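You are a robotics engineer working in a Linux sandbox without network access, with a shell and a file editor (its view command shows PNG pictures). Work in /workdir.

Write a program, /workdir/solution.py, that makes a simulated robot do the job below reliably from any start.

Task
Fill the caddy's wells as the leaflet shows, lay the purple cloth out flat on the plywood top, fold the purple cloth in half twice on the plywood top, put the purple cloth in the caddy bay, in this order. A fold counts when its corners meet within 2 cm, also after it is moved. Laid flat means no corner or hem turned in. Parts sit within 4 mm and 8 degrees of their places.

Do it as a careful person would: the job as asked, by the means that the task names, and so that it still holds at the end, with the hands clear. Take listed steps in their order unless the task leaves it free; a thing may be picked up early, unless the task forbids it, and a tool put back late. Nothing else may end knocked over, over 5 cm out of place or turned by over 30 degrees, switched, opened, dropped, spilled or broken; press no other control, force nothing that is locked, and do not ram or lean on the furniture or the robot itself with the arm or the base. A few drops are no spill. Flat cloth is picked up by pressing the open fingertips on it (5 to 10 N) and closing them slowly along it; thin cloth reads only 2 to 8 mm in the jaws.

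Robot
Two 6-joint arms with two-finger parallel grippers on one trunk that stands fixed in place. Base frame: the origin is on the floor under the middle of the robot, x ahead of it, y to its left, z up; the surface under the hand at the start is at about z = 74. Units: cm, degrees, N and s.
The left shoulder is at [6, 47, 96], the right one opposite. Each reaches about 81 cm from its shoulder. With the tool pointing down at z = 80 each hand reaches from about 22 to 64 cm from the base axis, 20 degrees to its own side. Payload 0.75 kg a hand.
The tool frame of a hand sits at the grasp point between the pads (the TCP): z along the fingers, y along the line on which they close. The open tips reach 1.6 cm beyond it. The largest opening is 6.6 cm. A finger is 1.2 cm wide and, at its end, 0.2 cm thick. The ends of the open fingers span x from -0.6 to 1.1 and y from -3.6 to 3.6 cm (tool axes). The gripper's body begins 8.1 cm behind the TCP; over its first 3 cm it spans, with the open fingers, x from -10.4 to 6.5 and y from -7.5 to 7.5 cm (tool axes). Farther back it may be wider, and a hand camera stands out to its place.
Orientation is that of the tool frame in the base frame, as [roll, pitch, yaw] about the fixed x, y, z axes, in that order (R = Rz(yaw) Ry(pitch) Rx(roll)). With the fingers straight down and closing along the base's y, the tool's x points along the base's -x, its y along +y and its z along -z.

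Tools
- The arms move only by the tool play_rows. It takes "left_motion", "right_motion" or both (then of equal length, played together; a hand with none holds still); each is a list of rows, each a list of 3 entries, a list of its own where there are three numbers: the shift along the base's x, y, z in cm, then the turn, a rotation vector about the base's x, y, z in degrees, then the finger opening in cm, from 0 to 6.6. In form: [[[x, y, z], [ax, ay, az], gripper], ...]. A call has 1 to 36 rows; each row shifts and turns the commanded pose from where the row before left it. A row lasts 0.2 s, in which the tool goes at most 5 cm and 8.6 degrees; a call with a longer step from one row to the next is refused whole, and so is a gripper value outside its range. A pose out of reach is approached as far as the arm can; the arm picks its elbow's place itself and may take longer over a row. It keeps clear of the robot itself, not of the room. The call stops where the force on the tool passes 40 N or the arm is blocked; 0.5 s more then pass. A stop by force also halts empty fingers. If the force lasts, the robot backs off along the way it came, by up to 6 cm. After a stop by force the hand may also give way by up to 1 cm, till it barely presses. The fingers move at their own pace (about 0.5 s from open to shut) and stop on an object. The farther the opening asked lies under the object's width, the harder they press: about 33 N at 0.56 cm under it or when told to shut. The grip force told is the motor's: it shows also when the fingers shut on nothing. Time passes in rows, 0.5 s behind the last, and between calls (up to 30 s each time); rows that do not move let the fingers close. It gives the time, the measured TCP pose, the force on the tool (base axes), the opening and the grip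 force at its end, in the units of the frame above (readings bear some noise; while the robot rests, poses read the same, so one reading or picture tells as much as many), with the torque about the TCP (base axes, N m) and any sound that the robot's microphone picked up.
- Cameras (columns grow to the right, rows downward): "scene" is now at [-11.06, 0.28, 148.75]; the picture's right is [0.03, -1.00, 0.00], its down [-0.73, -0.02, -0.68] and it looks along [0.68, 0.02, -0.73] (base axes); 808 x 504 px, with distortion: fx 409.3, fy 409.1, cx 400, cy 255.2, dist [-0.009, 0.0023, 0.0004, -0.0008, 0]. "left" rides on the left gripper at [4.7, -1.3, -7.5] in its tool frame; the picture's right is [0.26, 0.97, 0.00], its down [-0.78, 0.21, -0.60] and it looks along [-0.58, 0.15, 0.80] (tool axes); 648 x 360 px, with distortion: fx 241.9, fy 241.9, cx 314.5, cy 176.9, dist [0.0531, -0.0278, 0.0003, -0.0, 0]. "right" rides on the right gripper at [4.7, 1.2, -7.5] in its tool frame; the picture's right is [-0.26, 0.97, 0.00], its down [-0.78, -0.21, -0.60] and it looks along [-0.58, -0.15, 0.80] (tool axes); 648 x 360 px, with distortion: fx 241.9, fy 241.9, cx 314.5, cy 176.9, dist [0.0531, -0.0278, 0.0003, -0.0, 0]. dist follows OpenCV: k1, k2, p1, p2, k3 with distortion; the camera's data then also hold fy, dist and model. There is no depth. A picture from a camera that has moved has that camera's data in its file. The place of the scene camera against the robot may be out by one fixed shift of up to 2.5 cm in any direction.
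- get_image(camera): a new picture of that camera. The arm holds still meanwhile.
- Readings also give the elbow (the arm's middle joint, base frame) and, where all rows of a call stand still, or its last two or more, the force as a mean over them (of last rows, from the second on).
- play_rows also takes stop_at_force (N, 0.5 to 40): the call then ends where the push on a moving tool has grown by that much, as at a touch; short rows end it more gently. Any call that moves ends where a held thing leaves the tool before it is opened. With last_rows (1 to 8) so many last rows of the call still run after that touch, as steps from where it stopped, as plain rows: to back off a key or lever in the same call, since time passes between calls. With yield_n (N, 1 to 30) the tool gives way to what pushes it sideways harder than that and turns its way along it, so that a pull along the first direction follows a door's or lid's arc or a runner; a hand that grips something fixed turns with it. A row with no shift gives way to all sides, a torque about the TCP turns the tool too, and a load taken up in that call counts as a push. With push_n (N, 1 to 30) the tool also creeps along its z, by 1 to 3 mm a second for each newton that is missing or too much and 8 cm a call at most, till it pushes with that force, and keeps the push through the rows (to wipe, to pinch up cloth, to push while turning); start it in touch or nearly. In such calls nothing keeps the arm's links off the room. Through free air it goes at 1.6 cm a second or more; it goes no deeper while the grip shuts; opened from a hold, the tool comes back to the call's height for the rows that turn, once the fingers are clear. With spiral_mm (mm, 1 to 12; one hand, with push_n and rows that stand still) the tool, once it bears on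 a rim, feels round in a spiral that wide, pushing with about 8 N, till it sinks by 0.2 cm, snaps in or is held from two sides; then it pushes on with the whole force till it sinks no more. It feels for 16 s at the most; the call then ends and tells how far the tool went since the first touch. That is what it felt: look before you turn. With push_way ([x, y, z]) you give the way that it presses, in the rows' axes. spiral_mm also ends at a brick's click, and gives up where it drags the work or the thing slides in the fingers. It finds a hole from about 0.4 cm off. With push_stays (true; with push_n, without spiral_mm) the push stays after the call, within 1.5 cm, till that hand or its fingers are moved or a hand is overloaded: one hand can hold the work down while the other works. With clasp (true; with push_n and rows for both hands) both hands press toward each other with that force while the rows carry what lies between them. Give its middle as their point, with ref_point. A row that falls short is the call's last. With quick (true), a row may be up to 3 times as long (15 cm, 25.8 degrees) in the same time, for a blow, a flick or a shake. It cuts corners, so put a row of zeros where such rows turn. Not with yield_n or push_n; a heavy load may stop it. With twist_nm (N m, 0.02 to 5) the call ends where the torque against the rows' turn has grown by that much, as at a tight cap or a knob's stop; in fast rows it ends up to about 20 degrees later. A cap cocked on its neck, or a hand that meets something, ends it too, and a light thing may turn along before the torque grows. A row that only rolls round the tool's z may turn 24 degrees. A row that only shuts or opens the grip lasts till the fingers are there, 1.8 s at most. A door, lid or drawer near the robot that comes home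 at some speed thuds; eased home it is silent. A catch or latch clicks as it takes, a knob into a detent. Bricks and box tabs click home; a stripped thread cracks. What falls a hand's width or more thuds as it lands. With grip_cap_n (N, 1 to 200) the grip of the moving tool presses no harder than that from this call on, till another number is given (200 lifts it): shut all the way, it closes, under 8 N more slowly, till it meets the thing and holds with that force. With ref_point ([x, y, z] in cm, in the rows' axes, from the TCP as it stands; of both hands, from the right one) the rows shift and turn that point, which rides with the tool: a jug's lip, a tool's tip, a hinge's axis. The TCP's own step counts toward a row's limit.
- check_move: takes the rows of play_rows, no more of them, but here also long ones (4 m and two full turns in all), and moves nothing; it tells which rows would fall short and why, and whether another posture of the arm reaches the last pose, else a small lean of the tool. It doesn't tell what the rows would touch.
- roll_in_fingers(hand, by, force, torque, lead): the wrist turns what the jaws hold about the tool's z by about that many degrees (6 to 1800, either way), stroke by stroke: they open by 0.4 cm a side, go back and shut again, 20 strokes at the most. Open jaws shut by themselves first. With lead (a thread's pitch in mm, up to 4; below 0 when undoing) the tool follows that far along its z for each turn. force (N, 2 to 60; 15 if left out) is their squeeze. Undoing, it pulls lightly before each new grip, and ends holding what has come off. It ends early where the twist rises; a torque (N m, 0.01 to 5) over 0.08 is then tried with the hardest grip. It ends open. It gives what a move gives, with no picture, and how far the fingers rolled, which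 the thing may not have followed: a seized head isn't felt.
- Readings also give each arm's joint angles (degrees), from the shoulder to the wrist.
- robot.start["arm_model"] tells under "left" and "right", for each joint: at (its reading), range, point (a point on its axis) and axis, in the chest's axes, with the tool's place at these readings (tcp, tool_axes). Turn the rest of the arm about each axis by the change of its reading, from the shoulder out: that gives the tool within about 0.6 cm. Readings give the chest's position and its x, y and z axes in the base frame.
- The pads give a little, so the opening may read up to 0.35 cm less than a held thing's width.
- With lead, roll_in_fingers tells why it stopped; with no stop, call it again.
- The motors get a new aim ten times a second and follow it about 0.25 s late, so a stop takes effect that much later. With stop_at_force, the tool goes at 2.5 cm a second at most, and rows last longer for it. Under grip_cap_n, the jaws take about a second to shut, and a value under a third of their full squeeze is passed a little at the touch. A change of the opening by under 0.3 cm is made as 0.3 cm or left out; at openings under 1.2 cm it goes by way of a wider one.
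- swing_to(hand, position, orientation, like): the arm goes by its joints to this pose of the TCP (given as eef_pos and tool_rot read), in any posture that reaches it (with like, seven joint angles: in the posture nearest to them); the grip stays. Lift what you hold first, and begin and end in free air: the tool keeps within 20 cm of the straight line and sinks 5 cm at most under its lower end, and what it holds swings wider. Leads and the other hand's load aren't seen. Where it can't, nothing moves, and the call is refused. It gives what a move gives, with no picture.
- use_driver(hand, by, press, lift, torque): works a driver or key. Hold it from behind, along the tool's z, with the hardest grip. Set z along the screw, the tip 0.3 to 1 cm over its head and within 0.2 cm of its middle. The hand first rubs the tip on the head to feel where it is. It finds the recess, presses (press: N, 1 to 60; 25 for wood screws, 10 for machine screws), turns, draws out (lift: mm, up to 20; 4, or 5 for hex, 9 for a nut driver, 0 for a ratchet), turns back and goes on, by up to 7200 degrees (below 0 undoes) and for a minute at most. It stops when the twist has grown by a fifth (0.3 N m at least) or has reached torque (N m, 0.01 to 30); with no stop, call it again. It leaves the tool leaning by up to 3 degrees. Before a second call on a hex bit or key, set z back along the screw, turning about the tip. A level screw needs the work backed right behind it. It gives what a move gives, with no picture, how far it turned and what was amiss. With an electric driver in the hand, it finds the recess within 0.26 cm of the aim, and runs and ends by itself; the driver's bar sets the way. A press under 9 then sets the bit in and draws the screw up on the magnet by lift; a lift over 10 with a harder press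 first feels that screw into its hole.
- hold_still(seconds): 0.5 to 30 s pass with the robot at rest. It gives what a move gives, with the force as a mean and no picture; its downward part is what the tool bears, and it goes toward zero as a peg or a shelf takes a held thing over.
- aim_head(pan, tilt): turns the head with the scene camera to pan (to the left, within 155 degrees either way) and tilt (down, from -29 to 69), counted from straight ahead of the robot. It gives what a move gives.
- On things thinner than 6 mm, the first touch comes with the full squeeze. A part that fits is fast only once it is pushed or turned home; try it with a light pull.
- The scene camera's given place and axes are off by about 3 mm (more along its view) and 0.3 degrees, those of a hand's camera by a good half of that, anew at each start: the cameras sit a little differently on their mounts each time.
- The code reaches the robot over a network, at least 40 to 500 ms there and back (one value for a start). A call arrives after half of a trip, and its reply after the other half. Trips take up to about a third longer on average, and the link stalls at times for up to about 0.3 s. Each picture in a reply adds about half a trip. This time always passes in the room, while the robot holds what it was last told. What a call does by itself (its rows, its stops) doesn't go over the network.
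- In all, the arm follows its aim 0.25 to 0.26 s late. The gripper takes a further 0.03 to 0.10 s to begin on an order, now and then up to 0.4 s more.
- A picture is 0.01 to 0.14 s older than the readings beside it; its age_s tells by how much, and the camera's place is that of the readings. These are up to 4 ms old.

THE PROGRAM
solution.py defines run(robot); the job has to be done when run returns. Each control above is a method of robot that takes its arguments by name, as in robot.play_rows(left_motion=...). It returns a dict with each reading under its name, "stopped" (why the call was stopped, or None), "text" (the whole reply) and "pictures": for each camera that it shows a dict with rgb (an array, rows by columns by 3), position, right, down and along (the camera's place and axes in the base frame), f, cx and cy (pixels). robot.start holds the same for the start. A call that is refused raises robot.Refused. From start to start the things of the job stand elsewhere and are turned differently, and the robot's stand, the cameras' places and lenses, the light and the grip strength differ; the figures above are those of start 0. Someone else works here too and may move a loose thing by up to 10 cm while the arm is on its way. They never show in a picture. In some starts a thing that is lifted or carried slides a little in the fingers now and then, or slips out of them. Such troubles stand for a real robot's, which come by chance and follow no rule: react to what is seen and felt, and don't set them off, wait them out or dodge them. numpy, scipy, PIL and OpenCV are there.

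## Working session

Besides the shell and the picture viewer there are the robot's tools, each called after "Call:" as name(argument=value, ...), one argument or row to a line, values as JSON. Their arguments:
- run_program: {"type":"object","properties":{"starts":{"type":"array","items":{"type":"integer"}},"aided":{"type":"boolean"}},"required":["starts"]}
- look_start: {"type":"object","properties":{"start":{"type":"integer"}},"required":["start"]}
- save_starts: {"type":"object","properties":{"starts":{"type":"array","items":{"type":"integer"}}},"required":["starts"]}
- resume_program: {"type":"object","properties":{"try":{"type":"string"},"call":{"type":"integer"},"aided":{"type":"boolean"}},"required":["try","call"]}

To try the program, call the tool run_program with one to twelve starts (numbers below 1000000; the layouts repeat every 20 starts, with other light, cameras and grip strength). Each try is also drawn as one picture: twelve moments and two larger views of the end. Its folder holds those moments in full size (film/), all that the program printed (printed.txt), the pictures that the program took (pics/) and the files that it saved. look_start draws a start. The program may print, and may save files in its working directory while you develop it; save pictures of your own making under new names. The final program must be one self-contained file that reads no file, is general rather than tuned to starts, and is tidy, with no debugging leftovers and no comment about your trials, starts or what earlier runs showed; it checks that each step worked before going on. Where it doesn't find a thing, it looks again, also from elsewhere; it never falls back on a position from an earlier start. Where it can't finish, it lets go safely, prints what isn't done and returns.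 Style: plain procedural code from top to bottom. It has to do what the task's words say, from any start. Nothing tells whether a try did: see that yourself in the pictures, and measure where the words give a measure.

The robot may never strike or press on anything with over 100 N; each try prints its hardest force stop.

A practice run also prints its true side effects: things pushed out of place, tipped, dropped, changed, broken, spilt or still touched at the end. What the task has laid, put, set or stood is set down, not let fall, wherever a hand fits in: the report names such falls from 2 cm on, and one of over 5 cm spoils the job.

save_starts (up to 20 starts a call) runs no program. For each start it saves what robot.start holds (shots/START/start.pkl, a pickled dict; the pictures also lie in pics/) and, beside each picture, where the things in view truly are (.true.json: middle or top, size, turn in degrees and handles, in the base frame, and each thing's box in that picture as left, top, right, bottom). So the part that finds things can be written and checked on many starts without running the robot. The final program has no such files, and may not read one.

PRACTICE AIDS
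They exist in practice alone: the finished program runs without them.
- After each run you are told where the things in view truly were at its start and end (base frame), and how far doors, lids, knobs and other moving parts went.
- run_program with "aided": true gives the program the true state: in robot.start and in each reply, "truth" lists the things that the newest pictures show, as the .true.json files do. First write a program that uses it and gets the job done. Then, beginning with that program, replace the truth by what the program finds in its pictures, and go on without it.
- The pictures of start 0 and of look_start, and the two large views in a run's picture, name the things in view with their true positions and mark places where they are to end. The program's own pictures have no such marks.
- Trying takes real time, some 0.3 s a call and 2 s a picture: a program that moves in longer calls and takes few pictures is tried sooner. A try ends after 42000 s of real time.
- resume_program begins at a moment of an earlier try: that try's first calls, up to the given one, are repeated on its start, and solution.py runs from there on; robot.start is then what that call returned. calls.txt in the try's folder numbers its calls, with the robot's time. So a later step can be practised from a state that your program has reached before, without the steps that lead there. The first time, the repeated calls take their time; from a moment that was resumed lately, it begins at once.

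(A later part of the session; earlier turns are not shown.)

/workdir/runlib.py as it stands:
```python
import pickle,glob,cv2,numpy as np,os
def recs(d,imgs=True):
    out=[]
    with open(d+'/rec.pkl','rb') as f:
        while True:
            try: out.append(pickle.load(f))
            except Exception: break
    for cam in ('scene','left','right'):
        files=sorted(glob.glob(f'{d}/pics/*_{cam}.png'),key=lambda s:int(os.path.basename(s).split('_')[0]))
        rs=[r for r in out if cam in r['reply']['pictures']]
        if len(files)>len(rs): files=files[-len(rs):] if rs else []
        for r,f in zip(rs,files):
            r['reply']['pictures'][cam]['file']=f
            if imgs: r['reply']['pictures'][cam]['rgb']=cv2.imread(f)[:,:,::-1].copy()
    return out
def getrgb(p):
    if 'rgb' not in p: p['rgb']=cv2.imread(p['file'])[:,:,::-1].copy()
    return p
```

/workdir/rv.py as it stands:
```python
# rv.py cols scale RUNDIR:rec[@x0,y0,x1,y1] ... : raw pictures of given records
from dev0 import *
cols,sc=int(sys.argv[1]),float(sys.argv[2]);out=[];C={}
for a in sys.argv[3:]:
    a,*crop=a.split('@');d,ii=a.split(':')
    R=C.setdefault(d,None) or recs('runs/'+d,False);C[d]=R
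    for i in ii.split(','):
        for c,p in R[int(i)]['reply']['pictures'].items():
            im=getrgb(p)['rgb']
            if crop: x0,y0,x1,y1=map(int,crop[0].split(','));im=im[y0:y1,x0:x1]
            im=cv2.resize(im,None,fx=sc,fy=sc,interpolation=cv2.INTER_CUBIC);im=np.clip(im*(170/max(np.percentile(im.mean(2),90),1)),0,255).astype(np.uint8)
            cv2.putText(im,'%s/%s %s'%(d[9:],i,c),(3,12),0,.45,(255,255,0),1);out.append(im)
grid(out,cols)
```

View /workdir/tmp/a.png

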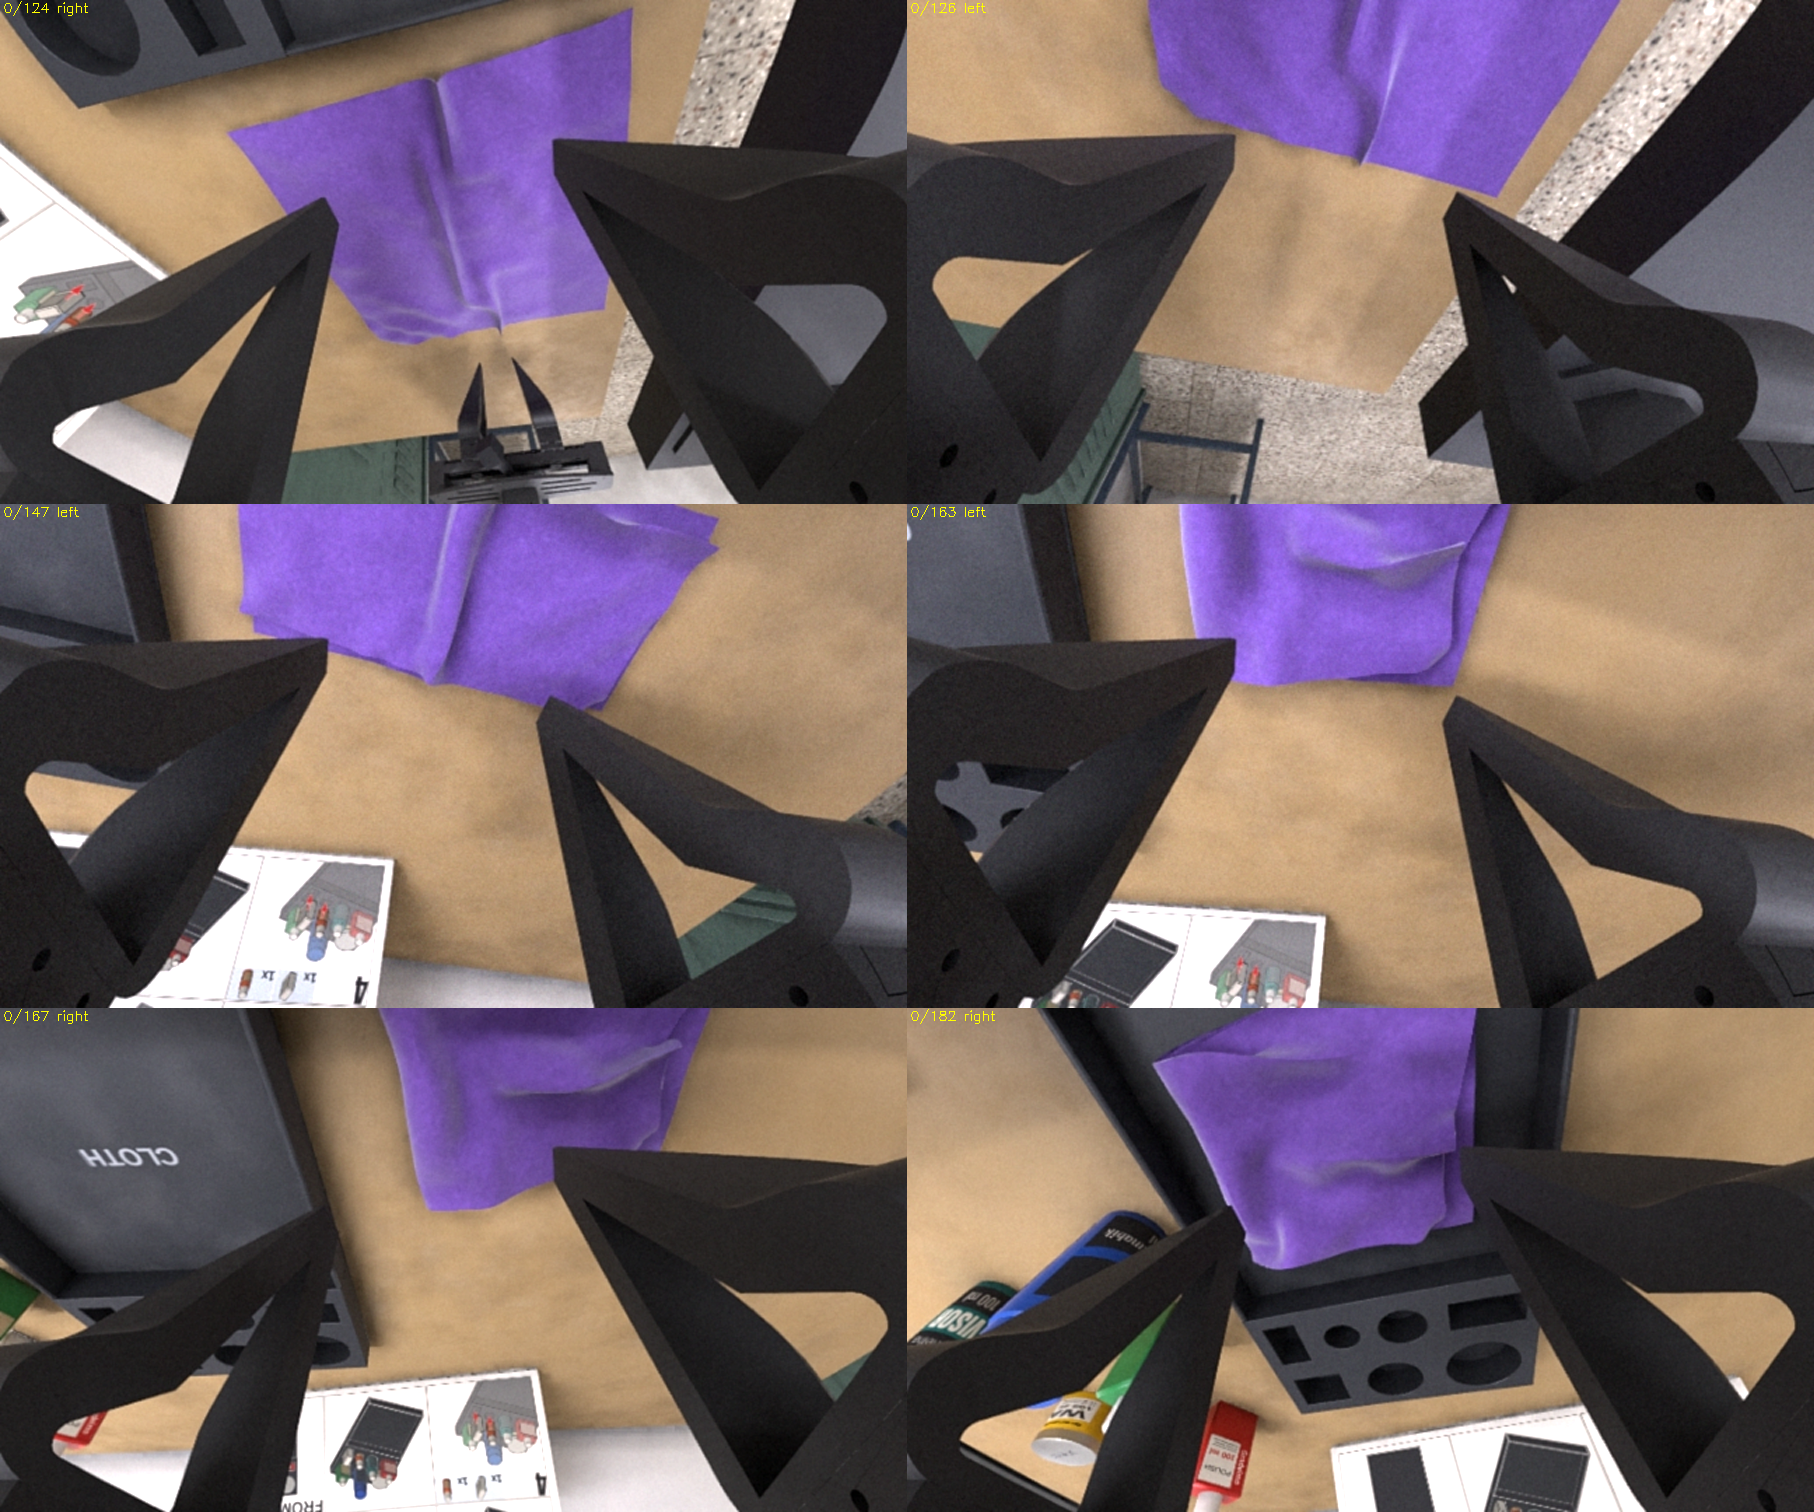

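```bash
cd /workdir && for s in 3 5 13 14 18; do echo "== $s"; grep -E "LAYOUT|FLAPS (gathered 2|hang 2|laid 2|over 3|gathered 3|lifted 3|laid 3)|GAPS (flat|fold1|bay)|carrier" runs/026_start$s/log.txt | sed -e 's/^\[[0-9 ]*\] //' -e 's/np.float64//g' | cut -c1-230; done; grep -B3 -A2 STOPPED runs/026_start19/log.txt | cut -c1-250 | head -30
```

```text
== 3
LAYOUT 3 {'lift': 6, 'force0': 8, 'shut0': 2.5, 'open1': 6.0, 'force1': 8, 'bias1': 0.5, 'inset2': 7.4, 'open2': 6.0, 'force2': 8, 'bias2': 0.3, 'open3': 5.0, 'lean3': 6, 'drift3': 0.0, 'force3': 12, 'high3': 9}
GAPS flat [29.6, 28.3, 29.6, 29.3, 41.9, 40.7] [[18.3, 9.0, 74.1], [19.9, 38.6, 74.1], [49.2, 37.3, 74.1], [47.9, 9.0, 74.1]] top 75.4
GAPS fold1 [29.8, 28.5, 2.1, 1.4, 30.6, 27.7] [[39.7, 8.8, 74.5], [41.5, 38.5, 74.1], [40.4, 39.4, 74.2], [39.5, 10.9, 74.5]] top 76.1
FLAPS gathered 2 left tip [34.6, 24.6, 74.5] hold 1.01 A[5.4, -12.8, 0.7] B[4.8, 10.7, 0.0] C[4.4, 11.2, 0.0] D[5.5, -10.4, 0.7] top 77.7
FLAPS hang 2 left tip [30.0, 35.3, 84.4] hold 0.65 A[0.8, -11.0, 0.9] B[6.6, -2.0, 0.0] C[4.6, 4.4, 0.0] D[4.8, 0.4, 0.7] top 86.8
FLAPS laid 2 left tip [30.0, 13.3, 74.8] hold 0.65 A[2.7, 3.9, 0.0] B[4.4, 15.6, 0.0] C[5.3, 12.2, 0.7] D[5.8, 10.5, 0.0] top 79.1
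carrier [((11.4), 'left', 6, 0), ((13.8), 'right', 18, 0)]
FLAPS over 3 left tip [31.3, 13.0, 75.1] hold 5.04 A[1.8, 4.1, 0.0] B[4.4, 15.6, 0.0] C[5.1, 12.2, 0.7] D[5.3, 10.5, 0.0] top 78.9
FLAPS gathered 3 left tip [31.5, 12.4, 74.4] hold 0.31 A[1.3, 3.9, 0.1] B[4.0, 15.4, 0.0] C[4.8, 11.5, 0.6] D[4.7, 9.8, 0.0] top 78.8
FLAPS lifted 3 left tip [31.6, 4.5, 82.2] hold 0.22 A[2.2, 5.3, 0.0] B[-0.9, 20.6, 0.6] C[5.3, 8.1, 0.0] D[4.2, 6.6, 0.0] top 84.8
FLAPS laid 3 left tip [31.5, -9.6, 75.0] hold 0.23 A[0.4, 18.3, 0.1] B[-1.4, 21.1, 5.0] C[5.6, 10.9, 0.4] D[4.1, 10.2, 0.4] top 80.4
GAPS bay [6.2, 1.7, 7.9, 12.7, 8.1, 12.6] [[32.2, 8.3, 74.1], [30.3, 11.7, 78.9], [37.1, 1.9, 74.5], [35.6, 1.2, 74.5]] top 80.3
GAPS bay [6.2, 1.7, 7.9, 12.7, 8.1, 12.6] [[32.2, 8.3, 74.1], [30.3, 11.7, 78.9], [37.1, 1.9, 74.5], [35.6, 1.2, 74.5]] top 80.3
== 5
LAYOUT 5 {'lift': 3.5, 'force0': 12, 'shut0': 3.5, 'open1': 6.0, 'force1': 12, 'bias1': 0.5, 'inset2': 7.4, 'open2': 6.0, 'force2': 12, 'bias2': 0.3, 'open3': 6.0, 'lean3': 6, 'drift3': 0.0, 'force3': 8, 'high3': 9}
GAPS flat [28.7, 28.1, 29.6, 28.1, 41.9, 39.0] [[16.5, 9.8, 74.1], [18.0, 38.4, 75.0], [46.1, 39.4, 74.8], [46.1, 11.3, 74.1]] top 75.5
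GAPS fold1 [28.3, 28.1, 2.2, 2.3, 29.8, 26.5] [[43.0, 10.7, 74.2], [40.7, 38.9, 74.1], [42.3, 40.5, 74.6], [41.6, 12.4, 74.3]] top 76.2
FLAPS gathered 2 left tip [36.5, 26.2, 74.6] hold 0.8 A[6.4, -12.6, 0.1] B[4.7, 9.1, 0.0] C[6.5, 10.4, 0.9] D[5.1, -11.4, 0.2] top 77.4
FLAPS hang 2 left tip [30.1, 36.3, 84.1] hold 0.48 A[7.0, 1.4, 0.0] B[4.7, 3.2, 0.5] C[6.8, 5.2, 0.4] D[4.5, -2.2, 0.0] top 86.5
FLAPS laid 2 left tip [30.2, 13.9, 74.8] hold 0.28 A[6.6, 13.4, 0.0] B[5.1, 9.2, 0.3] C[6.6, 10.3, 1.5] D[4.9, 10.8, 0.0] top 77.5
carrier [((10.9), 'left', 6, 0), ((16.4), 'right', 22, 0)]
FLAPS over 3 left tip [30.0, 14.6, 75.2] hold 5.96 A[6.8, 13.5, 0.0] B[5.3, 9.3, 0.3] C[7.0, 10.5, 1.3] D[5.1, 10.9, 0.0] top 76.9
FLAPS gathered 3 left tip [30.2, 14.5, 74.7] hold 0.82 A[6.7, 12.0, 0.0] B[5.1, 7.8, 0.3] C[6.7, 8.9, 1.4] D[5.0, 9.4, 0.0] top 78.4
FLAPS lifted 3 left tip [29.1, 5.0, 82.6] hold 0.32 A[7.5, 7.7, 0.0] B[5.5, 3.7, 0.7] C[7.3, 5.2, 1.0] D[5.8, 5.7, 0.0] top 86.0
FLAPS laid 3 left tip [29.0, -9.0, 75.4] hold 0.3 A[7.3, 11.3, 0.4] B[5.7, 7.1, 0.7] C[7.3, 8.5, 1.5] D[5.7, 10.0, 0.4] top 79.3
GAPS bay [4.5, 2.4, 2.1, 2.2, 3.2, 2.8] [[36.4, 2.7, 74.5], [34.7, -1.5, 74.8], [36.3, -0.3, 75.6], [34.9, 1.3, 74.5]] top 76.4
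GAPS bay [4.5, 2.4, 2.1, 2.2, 3.2, 2.8] [[36.4, 2.7, 74.5], [34.7, -1.5, 74.8], [36.3, -0.3, 75.6], [34.9, 1.3, 74.5]] top 76.4
== 13
LAYOUT 13 {'lift': 3.5, 'force0': 12, 'shut0': 3.5, 'open1': 6.0, 'force1': 12, 'bias1': 0.5, 'inset2': 7.4, 'open2': 6.0, 'force2': 12, 'bias2': 0.3, 'open3': 6.0, 'lean3': 6, 'drift3': 0.0, 'force3': 8, 'high3': 9}
GAPS flat [29.1, 29.6, 29.5, 29.0, 42.0, 40.9] [[56.9, 28.1, 74.1], [27.8, 26.5, 74.2], [28.1, -2.5, 74.1], [57.7, -1.4, 74.3]] top 74.9
GAPS fold1 [2.4, 1.1, 29.6, 28.2, 30.6, 27.2] [[40.2, 29.4, 74.3], [40.2, 27.0, 74.1], [41.5, -1.2, 74.1], [41.2, -0.2, 74.3]] top 76.0
FLAPS gathered 2 left tip [35.3, 14.4, 74.3] hold 0.78 A[5.6, 11.1, 0.2] B[5.4, 9.0, 0.0] C[6.5, -14.2, 0.0] D[6.4, -12.3, 0.2] top 77.6
FLAPS hang 2 left tip [36.6, 24.8, 84.1] hold 0.27 A[5.9, 4.0, 0.0] B[4.0, 0.6, 0.3] C[6.5, -0.9, 0.0] D[5.4, -5.1, 0.0] top 86.5
FLAPS laid 2 left tip [37.3, 3.0, 74.9] hold 0.27 A[6.2, 11.4, 0.1] B[3.7, 11.9, 0.2] C[4.6, 12.8, 0.0] D[2.3, 6.0, 0.0] top 77.3
carrier [((226.4), 'left', 6, 0), ((7.0), 'right', 6, 0)]
FLAPS over 3 right tip [37.0, 2.4, 74.8] hold 6.01 A[7.7, 11.4, 0.0] B[5.1, 12.2, 0.2] C[6.2, 13.0, 0.0] D[3.3, 6.2, 0.0] top 76.8
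FLAPS gathered 3 right tip [37.5, 2.9, 74.8] hold 0.71 A[7.6, 9.9, 0.0] B[5.1, 11.0, 0.2] C[6.2, 11.7, 0.0] D[3.0, 4.9, 0.0] top 77.2
FLAPS lifted 3 right tip [40.7, -6.0, 81.9] hold 0.34 A[7.3, 7.0, 0.1] B[4.5, 8.3, 0.2] C[5.7, 9.3, 0.0] D[2.3, 2.5, 0.0] top 84.5
FLAPS laid 3 right tip [41.2, -19.6, 75.2] hold 0.34 A[7.1, 9.4, 1.0] B[4.4, 11.0, 0.6] C[5.5, 12.0, 0.4] D[5.5, 9.7, 0.4] top 77.8
GAPS bay [3.1, 2.3, 1.7, 1.5, 2.9, 1.7] [[48.1, -9.0, 75.1], [45.4, -7.6, 74.7], [46.5, -6.6, 74.5], [46.5, -8.9, 74.5]] top 77.1
GAPS bay [3.1, 2.3, 1.7, 1.5, 2.9, 1.7] [[48.1, -9.0, 75.1], [45.4, -7.6, 74.7], [46.5, -6.6, 74.5], [46.5, -8.9, 74.5]] top 77.1
== 14
LAYOUT 14 {'lift': 6, 'force0': 12, 'shut0': 2.5, 'open1': 5.0, 'force1': 12, 'bias1': 0.5, 'inset2': 7.4, 'open2': 5.0, 'force2': 12, 'bias2': 0.3, 'open3': 5.0, 'lean3': 8, 'drift3': 1.0, 'force3': 8, 'high3': 9}
GAPS flat [29.4, 28.8, 28.9, 29.1, 41.9, 40.2] [[25.5, 8.8, 74.8], [26.2, 38.2, 74.1], [55.3, 38.3, 74.8], [54.4, 9.5, 75.0]] top 75.2
GAPS fold1 [29.6, 29.3, 2.5, 0.6, 29.5, 29.3] [[42.8, 10.4, 74.1], [42.0, 40.0, 74.2], [42.4, 39.9, 74.7], [40.5, 10.7, 74.9]] top 75.7
FLAPS gathered 2 left tip [35.9, 25.7, 74.2] hold 0.85 A[6.9, -11.7, 0.0] B[6.3, 10.8, 0.2] C[6.7, 10.7, 0.8] D[4.9, -11.5, 0.9] top 77.5
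FLAPS hang 2 left tip [35.7, 33.9, 84.2] hold 0.81 A[-1.3, -11.9, 0.0] B[5.1, 2.4, 0.1] C[5.8, 3.9, 0.0] D[6.0, -0.2, 1.1] top 87.0
FLAPS laid 2 left tip [35.5, 12.2, 74.6] hold 0.81 A[-2.4, 6.0, 0.0] B[0.4, 20.7, 0.4] C[7.4, 10.2, 1.6] D[7.7, 11.4, 0.0] top 78.6
carrier [((17.0), 'left', 8, 0), ((448.9), 'right', 8, 0)]
FLAPS over 3 left tip [43.4, 14.0, 75.2] hold 5.0 A[-5.0, 9.8, 0.0] B[6.7, 19.0, 0.5] C[5.2, 6.5, 1.7] D[6.2, 7.3, 0.0] top 78.6
FLAPS gathered 3 left tip [42.4, 15.1, 74.2] hold 0.0 A[-5.0, 8.3, 0.0] B[6.8, 17.5, 0.5] C[5.2, 5.1, 1.5] D[6.1, 5.7, 0.0] top 78.6
FLAPS lifted 3 left tip [42.4, 15.1, 74.2] hold 0.0 A[-9.2, 2.9, 0.0] B[-6.4, 17.6, 0.5] C[0.6, 7.2, 1.5] D[0.9, 8.3, 0.0] top 78.6
FLAPS laid 3 left tip [42.4, 15.1, 74.2] hold 0.0 A[-9.2, 2.9, 0.0] B[-6.4, 17.6, 0.5] C[0.6, 7.2, 1.5] D[0.9, 8.3, 0.0] top 78.6
GAPS bay [14.5, 1.7, 11.6, 13.1, 11.1, 12.3] [[33.6, 17.8, 74.1], [35.9, 32.1, 74.5], [43.9, 21.7, 75.3], [44.0, 22.9, 74.1]] top 78.6
GAPS bay [14.5, 1.7, 11.6, 13.1, 11.1, 12.3] [[33.6, 17.8, 74.1], [35.9, 32.1, 74.5], [43.9, 21.7, 75.3], [44.0, 22.9, 74.1]] top 78.6
== 18
LAYOUT 18 {'lift': 3.5, 'force0': 16, 'shut0': 3.5, 'open1': 6.0, 'force1': 16, 'bias1': 0.5, 'inset2': 7.4, 'open2': 6.0, 'force2': 16, 'bias2': 0.3, 'open3': 5.0, 'lean3': 16, 'drift3': 1.0, 'force3': 4, 'high3': 9}
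GAPS flat [28.9, 29.4, 29.3, 29.2, 41.5, 41.1] [[51.9, 38.0, 74.1], [23.0, 36.7, 74.9], [23.7, 7.5, 74.5], [53.1, 8.7, 74.1]] top 74.9
GAPS fold1 [1.0, 0.9, 29.6, 29.6, 29.8, 29.4] [[42.1, 38.9, 74.1], [41.1, 38.7, 74.1], [40.6, 9.1, 74.1], [41.5, 9.3, 74.1]] top 75.7
FLAPS gathered 2 left tip [36.0, 24.7, 74.4] hold 0.68 A[6.7, 10.7, 0.0] B[5.7, 10.5, 0.0] C[5.8, -12.3, 0.0] D[6.6, -11.4, 0.0] top 78.1
FLAPS hang 2 left tip [31.5, 31.4, 83.8] hold 0.59 A[5.3, 4.7, 0.1] B[5.0, 5.5, 0.0] C[2.7, -10.8, 0.0] D[6.0, 2.2, 0.4] top 86.5
FLAPS laid 2 left tip [31.7, 9.2, 74.5] hold 0.59 A[6.2, 10.5, 1.1] B[-2.0, 19.4, 0.0] C[2.9, 2.5, 0.0] D[6.3, 11.8, 0.0] top 78.4
carrier [((31.1), 'left', 16, 0), ((12.5), 'right', 16, 0)]
FLAPS over 3 right tip [32.9, 8.6, 75.3] hold 5.02 A[5.6, 11.7, 1.2] B[-2.2, 20.5, 0.0] C[1.8, 3.6, 0.0] D[5.9, 12.7, 0.0] top 78.4
FLAPS gathered 3 right tip [33.1, 11.5, 74.7] hold 0.2 A[5.1, 10.2, 1.2] B[-2.5, 18.3, 0.0] C[1.7, 1.3, 0.0] D[5.3, 11.1, 0.0] top 78.5
FLAPS lifted 3 right tip [34.7, -0.0, 82.1] hold 0.2 A[5.6, 8.0, 1.1] B[-2.6, 19.0, 0.0] C[1.2, 1.9, 0.0] D[5.9, 9.6, 0.0] top 84.2
FLAPS laid 3 right tip [34.7, -13.8, 75.1] hold 0.2 A[5.6, 10.2, 0.6] B[-2.4, 20.2, 1.8] C[2.3, 20.4, 0.0] D[5.5, 12.8, 0.4] top 79.3
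GAPS bay [12.7, 8.0, 2.5, 5.1, 10.4, 10.8] [[40.3, -3.3, 74.7], [32.3, 6.5, 75.6], [37.2, 6.6, 74.1], [40.2, -0.8, 74.5]] top 79.3
GAPS bay [12.7, 8.0, 2.5, 5.1, 10.4, 10.8] [[40.3, -3.3, 74.7], [32.3, 6.5, 75.6], [37.2, 6.6, 74.1], [40.2, -0.8, 74.5]] top 79.3
[90 225 1546] SEE 0.77 36.99 0 open 0.79 top 76.6 [[45.4, 16.6, 74.3], [28.2, 26.2, 74.1], [50.5, 39.3, 74.1], [58.9, 14.9, 74.1]] sides [13.6, 19.7, 25.9, 25.8]
[90 225 1546] lack 29.83 11.11 (array([42.53889785, 19.82030576]), np.float64(23.0))
[90 225 1547] plan 16.59 [[(51+32j), (68+66j)], [(48+51j), (48+16j)], [(54+41j), (52+54j)]]
[93 236 1613] STOPPED ['left'] stopped in row 19 (left hand): the force on the tool passed its limit at 44 N (the reading [(array([66.6, 60.4, 75.5]), array([-6.8, -0.9,  0.1]))]
[93 236 1613] slid [-2.21, -5.69, -0.11]
[96 240 1630] SEE 0.94 41.08 0 open 0.96 top 75.8 [[49.2, 23.0, 74.1], [40.3, 47.3, 74.1], [62.2, 62.2, 74.1], [70.8, 37.4, 74.1]] sides [26.0, 25.9, 26.5, 26.2]
```

```bash
cd /workdir && for s in 1 4 6 16; do echo "== $s"; grep -E "LAYOUT|SPOT|gathered|carried|GAPS|hem|strip" runs/025_start$s/log.txt | awk '/GAPS flat/{p=1} p||/LAYOUT/' | sed -e 's/np.float64//g' | cut -c1-200 | uniq | head -24; done; cat exp_f7.py | head -60
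```

```text
== 1
[0 0 0] LAYOUT 1 {'force1': 12, 'inset2': 4.5, 'open2': 6.0, 'force2': 12, 'inset3': 2.0, 'open3': 4.0, 'force3': 10, 'high3': 9}
[105 237 1131] GAPS flat [29.4, 29.1, 28.2, 29.7, 41.8, 40.5] [[61.3, 5.2, 74.1], [31.9, 4.6, 74.1], [31.3, 34.3, 74.1], [60.4, 33.4, 75.3]] top 75.3
[107 243 1143] hem right -14.88 15.13 -14.69 width 30.01
[109 248 1154] hem left -15.1 14.88 14.89 width 29.97
[109 248 1154] SPOT right [46.45, 6.83] to corners [14.93, 14.73, 31.38, 30.02]
[109 248 1154] SPOT left [45.75, 33.5] to corners [32.27, 32.04, 14.48, 14.64]
[113 268 1298] gathered [([46.13, 33.26, 74.12], 0.24, [-4.9, 1.3, 15.9]), ([46.98, 8.02, 74.79], 0.88, [-0.7, -1.5, 14.9])]
[114 268 1301] GAPS gathered [24.1, 24.5, 28.8, 29.9, 38.8, 37.4] [[58.8, 5.0, 74.1], [34.7, 5.4, 74.1], [34.6, 35.3, 74.1], [59.0, 33.8, 75.3]] top 76.6
[114 268 1301] PEEK gathered [('left', [46.1, 33.3, 74.1], 0.24), ('right', [47.0, 8.0, 74.8], 0.88)]
[115 270 1318] carried [([45.6, 33.8, 78.7], 0.24), ([46.3, 6.0, 77.0], 0.28)]
[118 270 1324] GAPS tent [22.9, 22.7, 28.5, 29.6, 37.4, 36.4] [[56.8, 4.4, 74.1], [33.9, 4.6, 74.1], [34.2, 34.2, 74.1], [56.8, 32.9, 75.3]] top 79.8
[119 273 1340] carried [([52.6, 34.8, 85.3], 0.24), ([52.4, 7.2, 83.4], 0.28)]
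[120 277 1363] carried [([31.1, 34.9, 74.4], 0.24), ([32.9, 7.6, 74.9], 0.28)]
[125 289 1397] GAPS fold1 [0.4, 2.0, 28.7, 29.8, 30.2, 28.3] [[42.5, 4.7, 74.1], [42.7, 5.1, 74.1], [44.7, 34.8, 74.2], [44.5, 33.3, 75.5]] top 76.7
[127 293 1405] strip -15.33 14.9 7.11
[127 293 1405] SPOT left [40.03, 20.01] to corners [15.49, 15.13, 15.52, 14.03]
[130 300 1443] gathered [([40.81, 19.88, 74.2], 0.88, [-6.7, 5.9, 14.2])]
[131 300 1446] GAPS gathered 2 [0.3, 2.9, 23.0, 25.3, 25.6, 22.7] [[44.1, 6.8, 74.1], [44.2, 7.1, 74.1], [46.0, 32.3, 74.2], [46.0, 29.7, 75.4]] top 76.5
[131 300 1446] PEEK gathered 2 [('left', [40.8, 19.9, 74.2], 0.88), ('right', [27.5, -62.2, 101.8], 1.96)]
[132 304 1475] carried [([43.5, 27.8, 85.0], 0.88)]
[133 304 1477] GAPS hang 2 [25.5, 1.3, 1.9, 25.4, 2.3, 25.2] [[48.1, 33.0, 74.1], [43.7, 7.9, 75.1], [45.8, 33.2, 74.3], [46.6, 32.9, 75.3]] top 86.6
[134 308 1532] carried [([43.3, 4.3, 74.4], 0.88)]
[135 308 1537] GAPS laid 2 [15.2, 16.7, 2.9, 25.5, 14.2, 13.4] [[49.4, 16.1, 74.7], [41.0, 3.5, 74.1], [43.2, 28.9, 74.6], [49.6, 13.6, 76.2]] top 79.0
[139 313 1596] GAPS fold2 [16.1, 16.5, 2.6, 25.9, 14.3, 14.5] [[49.8, 16.4, 74.4], [40.6, 3.2, 74.2], [43.1, 29.0, 74.4], [50.0, 14.1, 75.5]] top 79.2
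== 4
[0 0 0] LAYOUT 4 {'force1': 12, 'inset2': 7.2, 'open2': 6.0, 'force2': 12, 'inset3': 2.0, 'open3': 6.0, 'force3': 10, 'high3': 9}
[123 293 1371] GAPS flat [29.4, 29.4, 29.4, 29.6, 41.8, 41.5] [[56.0, 38.3, 74.1], [26.6, 38.2, 74.3], [26.6, 8.6, 74.1], [56.0, 8.9, 74.4]] top 74.9
[125 300 1384] hem right -14.99 14.56 -15.01 width 29.54
[127 305 1393] hem left -15.43 14.55 15.02 width 29.98
[127 305 1393] SPOT right [41.35, 10.3] to corners [31.64, 31.56, 14.8, 14.76]
[127 305 1393] SPOT left [41.13, 37.49] to corners [14.94, 14.5, 32.3, 32.23]
[132 322 1479] gathered [([41.46, 37.24, 74.46], 0.93, [-6.7, 1.0, 15.8]), ([41.62, 11.43, 74.62], 0.93, [-8.9, -12.6, 14.4])]
[133 322 1483] GAPS gathered [24.5, 24.1, 29.6, 29.5, 38.7, 37.8] [[54.1, 39.0, 74.1], [29.6, 38.4, 74.2], [29.7, 8.9, 74.1], [53.8, 9.4, 74.3]] top 76.3
[133 322 1483] PEEK gathered [('left', [41.5, 37.2, 74.5], 0.93), ('right', [41.6, 11.4, 74.6], 0.93)]
[134 325 1502] carried [([41.0, 37.5, 79.0], 0.88), ([41.1, 10.0, 77.2], 0.26)]
[137 325 1517] GAPS tent [22.5, 23.7, 29.5, 29.4, 37.8, 37.1] [[53.1, 38.7, 74.1], [30.6, 38.2, 74.2], [30.0, 8.8, 74.1], [53.7, 9.2, 74.2]] top 80.0
[138 330 1571] carried [([51.3, 38.4, 85.0], 0.88), ([51.3, 11.1, 83.5], 0.26)]
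[139 334 1658] carried [([30.2, 38.8, 74.6], 0.89), ([31.6, 11.4, 74.7], 0.26)]
[144 348 1759] GAPS fold1 [2.3, 2.5, 29.7, 29.8, 30.0, 29.7] [[43.9, 39.6, 74.1], [41.6, 39.5, 74.1], [41.2, 9.7, 74.3], [43.7, 9.9, 74.3]] top 75.4
[146 352 1771] strip -14.99 15.2 7.82
[146 352 1771] SPOT left [37.1, 24.97] to corners [16.17, 15.24, 15.8, 16.45]
[150 362 1881] gathered [([37.52, 24.85, 74.54], 0.45, [-3.1, 3.2, 16.8])]
[151 362 1888] GAPS gathered 2 [2.1, 3.1, 23.8, 25.4, 25.6, 23.8] [[44.5, 36.6, 74.1], [42.4, 36.5, 74.1], [41.9, 11.1, 74.3], [44.5, 12.8, 74.3]] top 76.5
[151 362 1888] PEEK gathered 2 [('left', [37.5, 24.9, 74.5], 0.45), ('right', [26.0, -62.5, 102.5], 1.96)]
[152 366 1950] carried [([38.2, 31.8, 84.8], 0.43)]
[153 366 1957] GAPS hang 2 [3.0, 2.2, 2.8, 3.0, 3.0, 4.6] [[44.8, 35.0, 74.1], [42.2, 36.5, 74.2], [42.2, 33.5, 74.1], [44.1, 32.3, 74.1]] top 86.2
[154 370 2021] carried [([38.2, 8.2, 74.7], 0.44)]
[155 370 2027] GAPS laid 2 [3.0, 3.3, 1.0, 2.9, 4.0, 3.0] [[45.7, 19.8, 74.1], [42.8, 20.1, 74.6], [42.6, 17.3, 74.1], [45.5, 18.8, 74.2]] top 77.2
[159 382 2122] GAPS fold2 [3.0, 3.4, 1.2, 3.0, 4.4, 3.0] [[45.9, 20.2, 74.1], [42.9, 20.3, 74.3], [42.6, 17.3, 74.1], [45.6, 19.0, 74.2]] top 77.0
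== 6
[0 0 0] LAYOUT 6 {'force1': 12, 'inset2': 4.5, 'open2': 6.0, 'force2': 12, 'inset3': 2.0, 'open3': 4.0, 'force3': 10, 'high3': 9}
[96 225 1068] GAPS flat [29.5, 29.1, 29.1, 29.7, 42.1, 40.9] [[55.1, 26.9, 74.1], [56.6, -2.6, 74.1], [27.0, -4.4, 74.1], [26.1, 24.7, 74.7]] top 74.8
[98 231 1085] hem right -15.05 14.53 -14.79 width 29.58
[100 236 1101] hem left -14.86 14.98 14.83 width 29.84
[100 236 1101] SPOT right [41.91, -2.29] to corners [32.03, 14.65, 15.09, 31.31]
[100 236 1101] SPOT left [40.79, 25.11] to corners [14.38, 31.87, 32.58, 14.74]
[104 250 1211] gathered [([40.73, 24.54, 74.23], 0.33, [-5.9, 3.7, 15.6]), ([41.99, -1.72, 74.54], 0.27, [-1.5, 0.7, 14.8])]
[105 250 1213] GAPS gathered [29.8, 29.4, 23.1, 24.4, 38.4, 37.4] [[51.8, 27.8, 74.1], [55.2, -1.8, 74.1], [31.0, -4.5, 74.1], [28.9, 24.8, 74.7]] top 76.5
[105 250 1213] PEEK gathered [('left', [40.7, 24.5, 74.2], 0.33), ('right', [42.0, -1.7, 74.5], 0.27)]
[106 252 1230] carried [([40.5, 25.1, 78.9], 0.33), ([41.9, -2.2, 78.5], 0.27)]
[109 252 1235] GAPS tent [29.5, 29.3, 19.8, 23.1, 37.0, 35.8] [[50.3, 27.8, 74.1], [54.1, -1.5, 74.1], [31.1, -3.8, 74.1], [30.6, 25.5, 74.7]] top 80.3
[110 256 1262] carried [([50.7, 25.9, 85.4], 0.33), ([50.6, -1.3, 84.4], 0.27)]
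[111 259 1294] carried [([29.2, 26.2, 74.7], 0.33), ([30.1, -1.1, 74.8], 0.26)]
[116 276 1378] GAPS fold1 [29.7, 29.5, 1.7, 4.1, 31.2, 28.1] [[40.3, 28.4, 74.1], [43.9, -1.1, 74.1], [40.2, -2.8, 74.1], [39.9, 26.7, 74.1]] top 75.8
[118 281 1387] strip -15.74 15.33 7.33
[118 281 1387] SPOT left [38.3, 12.79] to corners [15.74, 14.95, 15.69, 14.01]
[122 290 1427] gathered [([38.41, 12.32, 74.3], 0.85, [-2.8, 2.9, 14.6])]
[123 290 1429] GAPS gathered 2 [23.8, 24.9, 1.4, 3.8, 25.9, 22.9] [[42.6, 25.1, 74.1], [44.6, 1.4, 74.1], [41.5, -0.8, 74.2], [41.6, 24.1, 74.1]] top 76.2
[123 290 1429] PEEK gathered 2 [('left', [38.4, 12.3, 74.3], 0.85), ('right', [27.2, -61.9, 103.2], 1.96)]
[124 293 1455] carried [([37.4, 18.0, 84.6], 0.76)]
[125 293 1457] GAPS hang 2 [6.7, 2.6, 3.1, 2.7, 4.5, 5.3] [[43.9, 23.1, 74.1], [41.2, 17.0, 74.1], [40.9, 19.7, 74.1], [40.9, 22.3, 74.1]] top 85.9
[126 297 1488] carried [([38.1, -5.4, 74.8], 0.76)]
[127 297 1491] GAPS laid 2 [2.1, 0.4, 2.2, 2.9, 2.6, 2.6] [[45.1, 6.9, 74.1], [44.2, 5.0, 74.2], [42.5, 7.4, 74.1], [42.9, 7.2, 74.1]] top 76.7
[131 303 1539] GAPS fold2 [2.2, 0.5, 2.3, 3.0, 2.7, 2.6] [[45.2, 7.0, 74.1], [44.3, 5.0, 74.2], [42.5, 7.4, 74.1], [42.9, 7.2, 74.2]] top 76.5
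== 16
[0 0 0] LAYOUT 16 {'force1': 16, 'inset2': 7.2, 'open2': 6.0, 'force2': 20, 'inset3': 2.0, 'open3': 4.0, 'force3': 16, 'high3': 9}
[87 222 1108] GAPS flat [29.4, 29.6, 29.6, 29.3, 41.9, 41.5] [[23.0, 9.5, 74.1], [22.5, 38.9, 74.1], [51.8, 40.0, 74.1], [52.6, 10.4, 74.1]] top 74.6
[89 229 1127] hem right -14.75 14.99 -14.91 width 29.75
[91 234 1138] hem left -14.48 15.14 15.08 width 29.61
[91 234 1138] SPOT right [37.83, 11.64] to corners [14.96, 31.22, 31.59, 14.86]
[91 234 1138] SPOT left [37.09, 38.86] to corners [32.59, 14.56, 14.78, 32.46]
[97 254 1250] gathered [([37.59, 38.79, 74.3], 0.28, [-6.3, 0.7, 20.2]), ([37.99, 13.41, 74.42], 0.3, [-4.0, -4.9, 18.2])]
[98 254 1256] GAPS gathered [29.7, 29.8, 23.1, 23.6, 38.4, 37.2] [[26.1, 10.0, 74.1], [25.6, 39.7, 74.1], [49.2, 40.7, 74.1], [49.2, 10.9, 74.1]] top 76.9
[98 254 1256] PEEK gathered [('left', [37.6, 38.8, 74.3], 0.28), ('right', [38.0, 13.4, 74.4], 0.3)]
[99 256 1277] carried [([36.9, 39.0, 78.8], 0.28), ([37.6, 11.4, 77.0], 0.28)]
[102 256 1289] GAPS tent [29.3, 29.8, 22.2, 19.8, 36.6, 35.9] [[26.4, 10.1, 74.1], [26.8, 39.4, 74.1], [46.6, 40.6, 74.1], [48.6, 10.9, 74.1]] top 80.7
[103 262 1320] carried [([51.2, 39.9, 84.8], 0.28), ([51.1, 12.4, 82.9], 0.28)]
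[104 265 1349] carried [([30.1, 40.2, 74.4], 0.28), ([31.7, 12.7, 74.5], 0.28)]
[109 279 1396] GAPS fold1 [29.5, 29.7, 0.5, 0.6, 29.9, 29.3] [[42.8, 10.6, 74.1], [41.9, 40.1, 74.1], [42.3, 40.5, 74.2], [43.2, 10.8, 74.2]] top 75.6
[111 283 1404] strip -15.03 15.38 7.57
[111 283 1404] SPOT left [36.05, 25.54] to corners [16.45, 15.66, 16.18, 16.44]
[114 293 1456] gathered [([36.44, 25.84, 74.35], 0.88, [-7.7, 7.8, 25.1])]
[115 293 1462] GAPS gathered 2 [25.9, 25.6, 0.8, 0.6, 26.3, 25.2] [[43.1, 12.1, 74.1], [42.0, 38.0, 74.1], [42.4, 38.4, 74.2], [43.3, 12.8, 74.3]] top 78.0
[115 293 1462] PEEK gathered 2 [('left', [36.4, 25.8, 74.4], 0.88), ('right', [27.8, -62.2, 101.3], 1.98)]
[116 297 1520] carried [([34.0, 32.6, 84.6], 0.38)]
[117 297 1527] GAPS hang 2 [4.8, 5.7, 0.7, 0.8, 5.1, 5.4] [[39.8, 32.0, 74.1], [40.1, 36.8, 74.2], [40.9, 37.0, 74.1], [40.1, 31.4, 74.1]] top 85.9
[118 301 1628] carried [([34.3, 8.7, 74.5], 0.38)]
[119 301 1637] GAPS laid 2 [2.9, 1.0, 2.9, 0.5, 2.7, 1.4] [[40.1, 23.7, 74.1], [40.0, 20.8, 74.5], [40.4, 21.1, 74.6], [41.3, 21.1, 74.1]] top 76.5
[123 308 1721] GAPS fold2 [2.8, 1.1, 2.9, 0.5, 2.7, 1.5] [[40.1, 24.5, 74.1], [40.0, 21.7, 74.5], [40.4, 21.9, 74.6], [41.4, 21.9, 74.1]] top 76.2


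def run(robot):
    robot = _Spy(robot)
    robot.get_image(camera='scene')
    job = resumed(robot)
    take_readings(job, robot.hold_still(seconds=0.5))
    resync(job, HANDS)
    for trial, depth in enumerate((1.6, 1.0, 1.6)):
        a, b, e, d = ordered(job); c = tc(job)
        r, l = (c[a] + c[d]) / 2, (c[b] + c[e]) / 2
        line = unit(l - r); way = heading(line) + 90
        r, l = r + line * 1.0, l - line * 1.0
        poses = {'right': level_pinch(job, 'right', r, way, (0, -8)), 'left': level_pinch(job, 'left', l, way)}
        poses['right'] = (poses['right'][0] + 0.4 * UP,) + poses['right'][1:]
        press_pinch(job, poses, 6.0, depth, trial == 0)
        if trial < 2:
            c0 = tc(job)
            surely(job, {h: grip_rows(1, 6.0, 6) + grip_rows(6, 6, 2) for h in poses})
            peek(job, 'spread')
    r, l = tip_of(job, 'right')[:2] - line * 0.4, tip_of(job, 'left')[:2] + line * 0.4

    def both(s, z):
        return {h: keep_tilt(job, h, p + direction(way) * s, z, poses[h][1]) for h, p in (('right', r), ('left', l))}
    travel(job, [both(0, 5.5)], step=2, rest=2)
    peek(job, 'tent', HANDS, True)
    travel(job, [both(0, 16), both(-9, 16), both(-7, 11.5)], step=2.5, rest=2)
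    peek(job, 'hang', HANDS, True)
    travel(job, [both(1, 9), both(11, 4), both(14, 2.6)], step=2.0, rest=2)
    peek(job, 'laid', HANDS, True)
    travel(job, [both(14.5, 1.2)], step=2.0, rest=1)
    play_together(job, {h: still_rows(2.0, 2) for h in HANDS})
    travel(job, [both(15, 3.4), both(16, 6), both(16, 10)], step=2.0, rest=1)
    play_together(job, {h: still_rows(6.6, 2) for h in HANDS})
    peek(job, 'left', HANDS, True)
    move(job, 'right', [tip_at(job, 'right', (30, -25), 25, 40)], step=4.8, turn=8)
    job['o'] = see(job, 'fold1')
```

```bash
cd /workdir && python3 - <<'E'
from dev0 import *
for d,ii in (('025_start4',(131,132,134,138,139,140,150,152,154)),('026_start0',(129,133,151,154,172,175)),('025_start16',(97,114,116))):
    R=recs('runs/'+d,False)
    for i in ii:
        r=R[i];p=r['reply']
        if r['name']!='play_rows': continue
        print(d,i,round(r['t']-R[i-1]['t'],1),[(h,p[h+'_opening'],p[h+'_gripper_force'],[round(x[2],2) for x in r['args'][h+'_motion']][-8:]) for h in ('left','right') if h+'_motion' in r['args']],p['stopped'])
R=recs('runs/025_start4',False)
print(R[132]['reply']['text'][:1500]);print(R[132]['args'].keys())
E
```

```text
025_start4 131 1.9 [('left', 5.97, 0.0, [6.0, 6.0, 6.0, 6.0, 6.0]), ('right', 6.0, 0.1, [6.0, 6.0, 6.0, 6.0, 6.0])] None
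025_start4 132 9.4 [('left', 0.93, 29.0, [6.0, 5.0, 4.0, 3.0, 2.0, 1.0, 0.0, 0.0]), ('right', 0.93, 28.8, [6.0, 5.0, 4.0, 3.0, 2.0, 1.0, 0.0, 0.0])] None
025_start4 134 2.5 [('left', 0.88, 29.2, [0.0, 0.0, 0.0, 0.0, 0.0, 0.0]), ('right', 0.26, 9.9, [0.0, 0.0, 0.0, 0.0, 0.0, 0.0])] None
025_start4 138 4.7 [('left', 0.88, 29.0, [0.0, 0.0, 0.0, 0.0, 0.0, 0.0, 0.0, 0.0]), ('right', 0.26, 10.5, [0.0, 0.0, 0.0, 0.0, 0.0, 0.0, 0.0, 0.0])] None
025_start4 139 4.0 [('left', 0.89, 29.1, [0.0, 0.0, 0.0, 0.0, 0.0, 0.0, 0.0, 0.0]), ('right', 0.26, 10.7, [0.0, 0.0, 0.0, 0.0, 0.0, 0.0, 0.0, 0.0])] None
025_start4 140 2.1 [('left', 1.97, 0.1, [2.0, 2.0]), ('right', 1.96, 0.0, [2.0, 2.0])] None
025_start4 150 4.1 [('left', 0.45, 29.1, [6.0, 5.0, 4.0, 3.0, 2.0, 1.0, 0.0, 0.0])] None
025_start4 152 4.0 [('left', 0.43, 29.1, [0.0, 0.0, 0.0, 0.0, 0.0, 0.0, 0.0, 0.0])] None
025_start4 154 4.4 [('left', 0.44, 28.8, [0.0, 0.0, 0.0, 0.0, 0.0, 0.0, 0.0, 0.0])] None
026_start0 129 10.3 [('left', 0.88, 5.4, [5.14, 4.29, 3.43, 2.57, 1.71, 0.86, 0.0, 0.0]), ('right', 0.32, 28.1, [5.14, 4.29, 3.43, 2.57, 1.71, 0.86, 0.0, 0.0])] None
026_start0 133 2.3 [('left', 0.3, 25.5, [0.0, 0.0, 0.0, 0.0, 0.0]), ('right', 0.32, 27.8, [0.0, 0.0, 0.0, 0.0, 0.0])] None
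026_start0 151 8.7 [('left', 0.83, 12.2, [5.14, 4.29, 3.43, 2.57, 1.71, 0.86, 0.0, 0.0])] None
026_start0 154 4.1 [('left', 0.75, 9.6, [0.0, 0.0, 0.0, 0.0, 0.0, 0.0, 0.0, 0.0])] None
026_start0 172 4.5 [('right', 0.88, 33.2, [5.14, 4.29, 3.43, 2.57, 1.71, 0.86, 0.0, 0.0])] None
026_start0 175 3.1 [('right', 0.32, 32.9, [0.0, 0.0, 0.0, 0.0, 0.0, 0.0, 0.0, 0.0])] None
025_start16 97 9.4 [('left', 0.28, 9.2, [6.0, 5.0, 4.0, 3.0, 2.0, 1.0, 0.0, 0.0]), ('right', 0.3, 7.8, [6.0, 5.0, 4.0, 3.0, 2.0, 1.0, 0.0, 0.0])] None
025_start16 114 4.8 [('left', 0.88, 26.5, [6.0, 5.0, 4.0, 3.0, 2.0, 1.0, 0.0, 0.0])] None
025_start16 116 4.1 [('left', 0.38, 10.3, [0.0, 0.0, 0.0, 0.0, 0.0, 0.0, 0.0, 0.0])] None
t: 322.5
left_eef_pos: [41.57, 38.29, 75.7]
left_tool_rot: [-178.7, -1.3, -88.6]
left_contact_force: [-6.7, 1.0, 15.8]
left_mean force: [-6.52, 1.71, 15.43]
left_ft_torque: [-0.03, -0.09, -0.06]
left_opening: 0.93
left_gripper_force: 29.0
left_joint angles: [13.2, 26.6, 0.0, 118.2, 1.8, 33.6, 103.2]
left_elbow: [24.32, 42.7, 120.22]
right_eef_pos: [41.13, 12.38, 75.82]
right_tool_rot: [-177.1, 35.2, -98.0]
right_contact_force: [-8.9, -12.6, 14.4]
right_mean force: [-7.67, -11.35, 14.16]
right_ft_torque: [0.27, 0.02, -0.08]
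right_opening: 0.93
right_gripper_force: 28.8
right_joint angles: [55.9, 66.7, 0.0, 43.2, 19.5, 38.3, -37.1]
right_elbow: [22.79, -22.2, 102.4]
left joints allow a turn about the tool's z of: [280.0, -70.0]
right joints allow a turn about the tool's z of: [210.0, -130.0]
chest position: [-0.04, -0.02, 96.0]
chest axes: [[1.0, 0.0, 0.0005], [0.0, 1.0, 0.0002], [-0.0005, -0.0002, 1.0]]
head pan, tilt: [-0.1, 49.0]
dict_keys(['push_n', 'push_way', 'grip_cap_n', 'left_motion', 'right_motion'])
```

```bash
cd /workdir && python3 rv.py 3 2.4 026_start0:130,131,152,155,173,177@190,0,450,260; python3 - <<'E'
from dev0 import *
R=recs('runs/026_start0',False)
for i in (130,131,152,155,173,177):
    p=R[i-1]['reply'] if 'left_opening' in R[i-1]['reply'] else R[i-2]['reply']
    print(i,p.get('left_opening'),p.get('right_opening'))
E
```

```text
130 0.88 0.32
131 0.88 0.32
152 0.83 2.02
155 0.75 2.02
173 6.54 0.88
177 6.54 0.32
```

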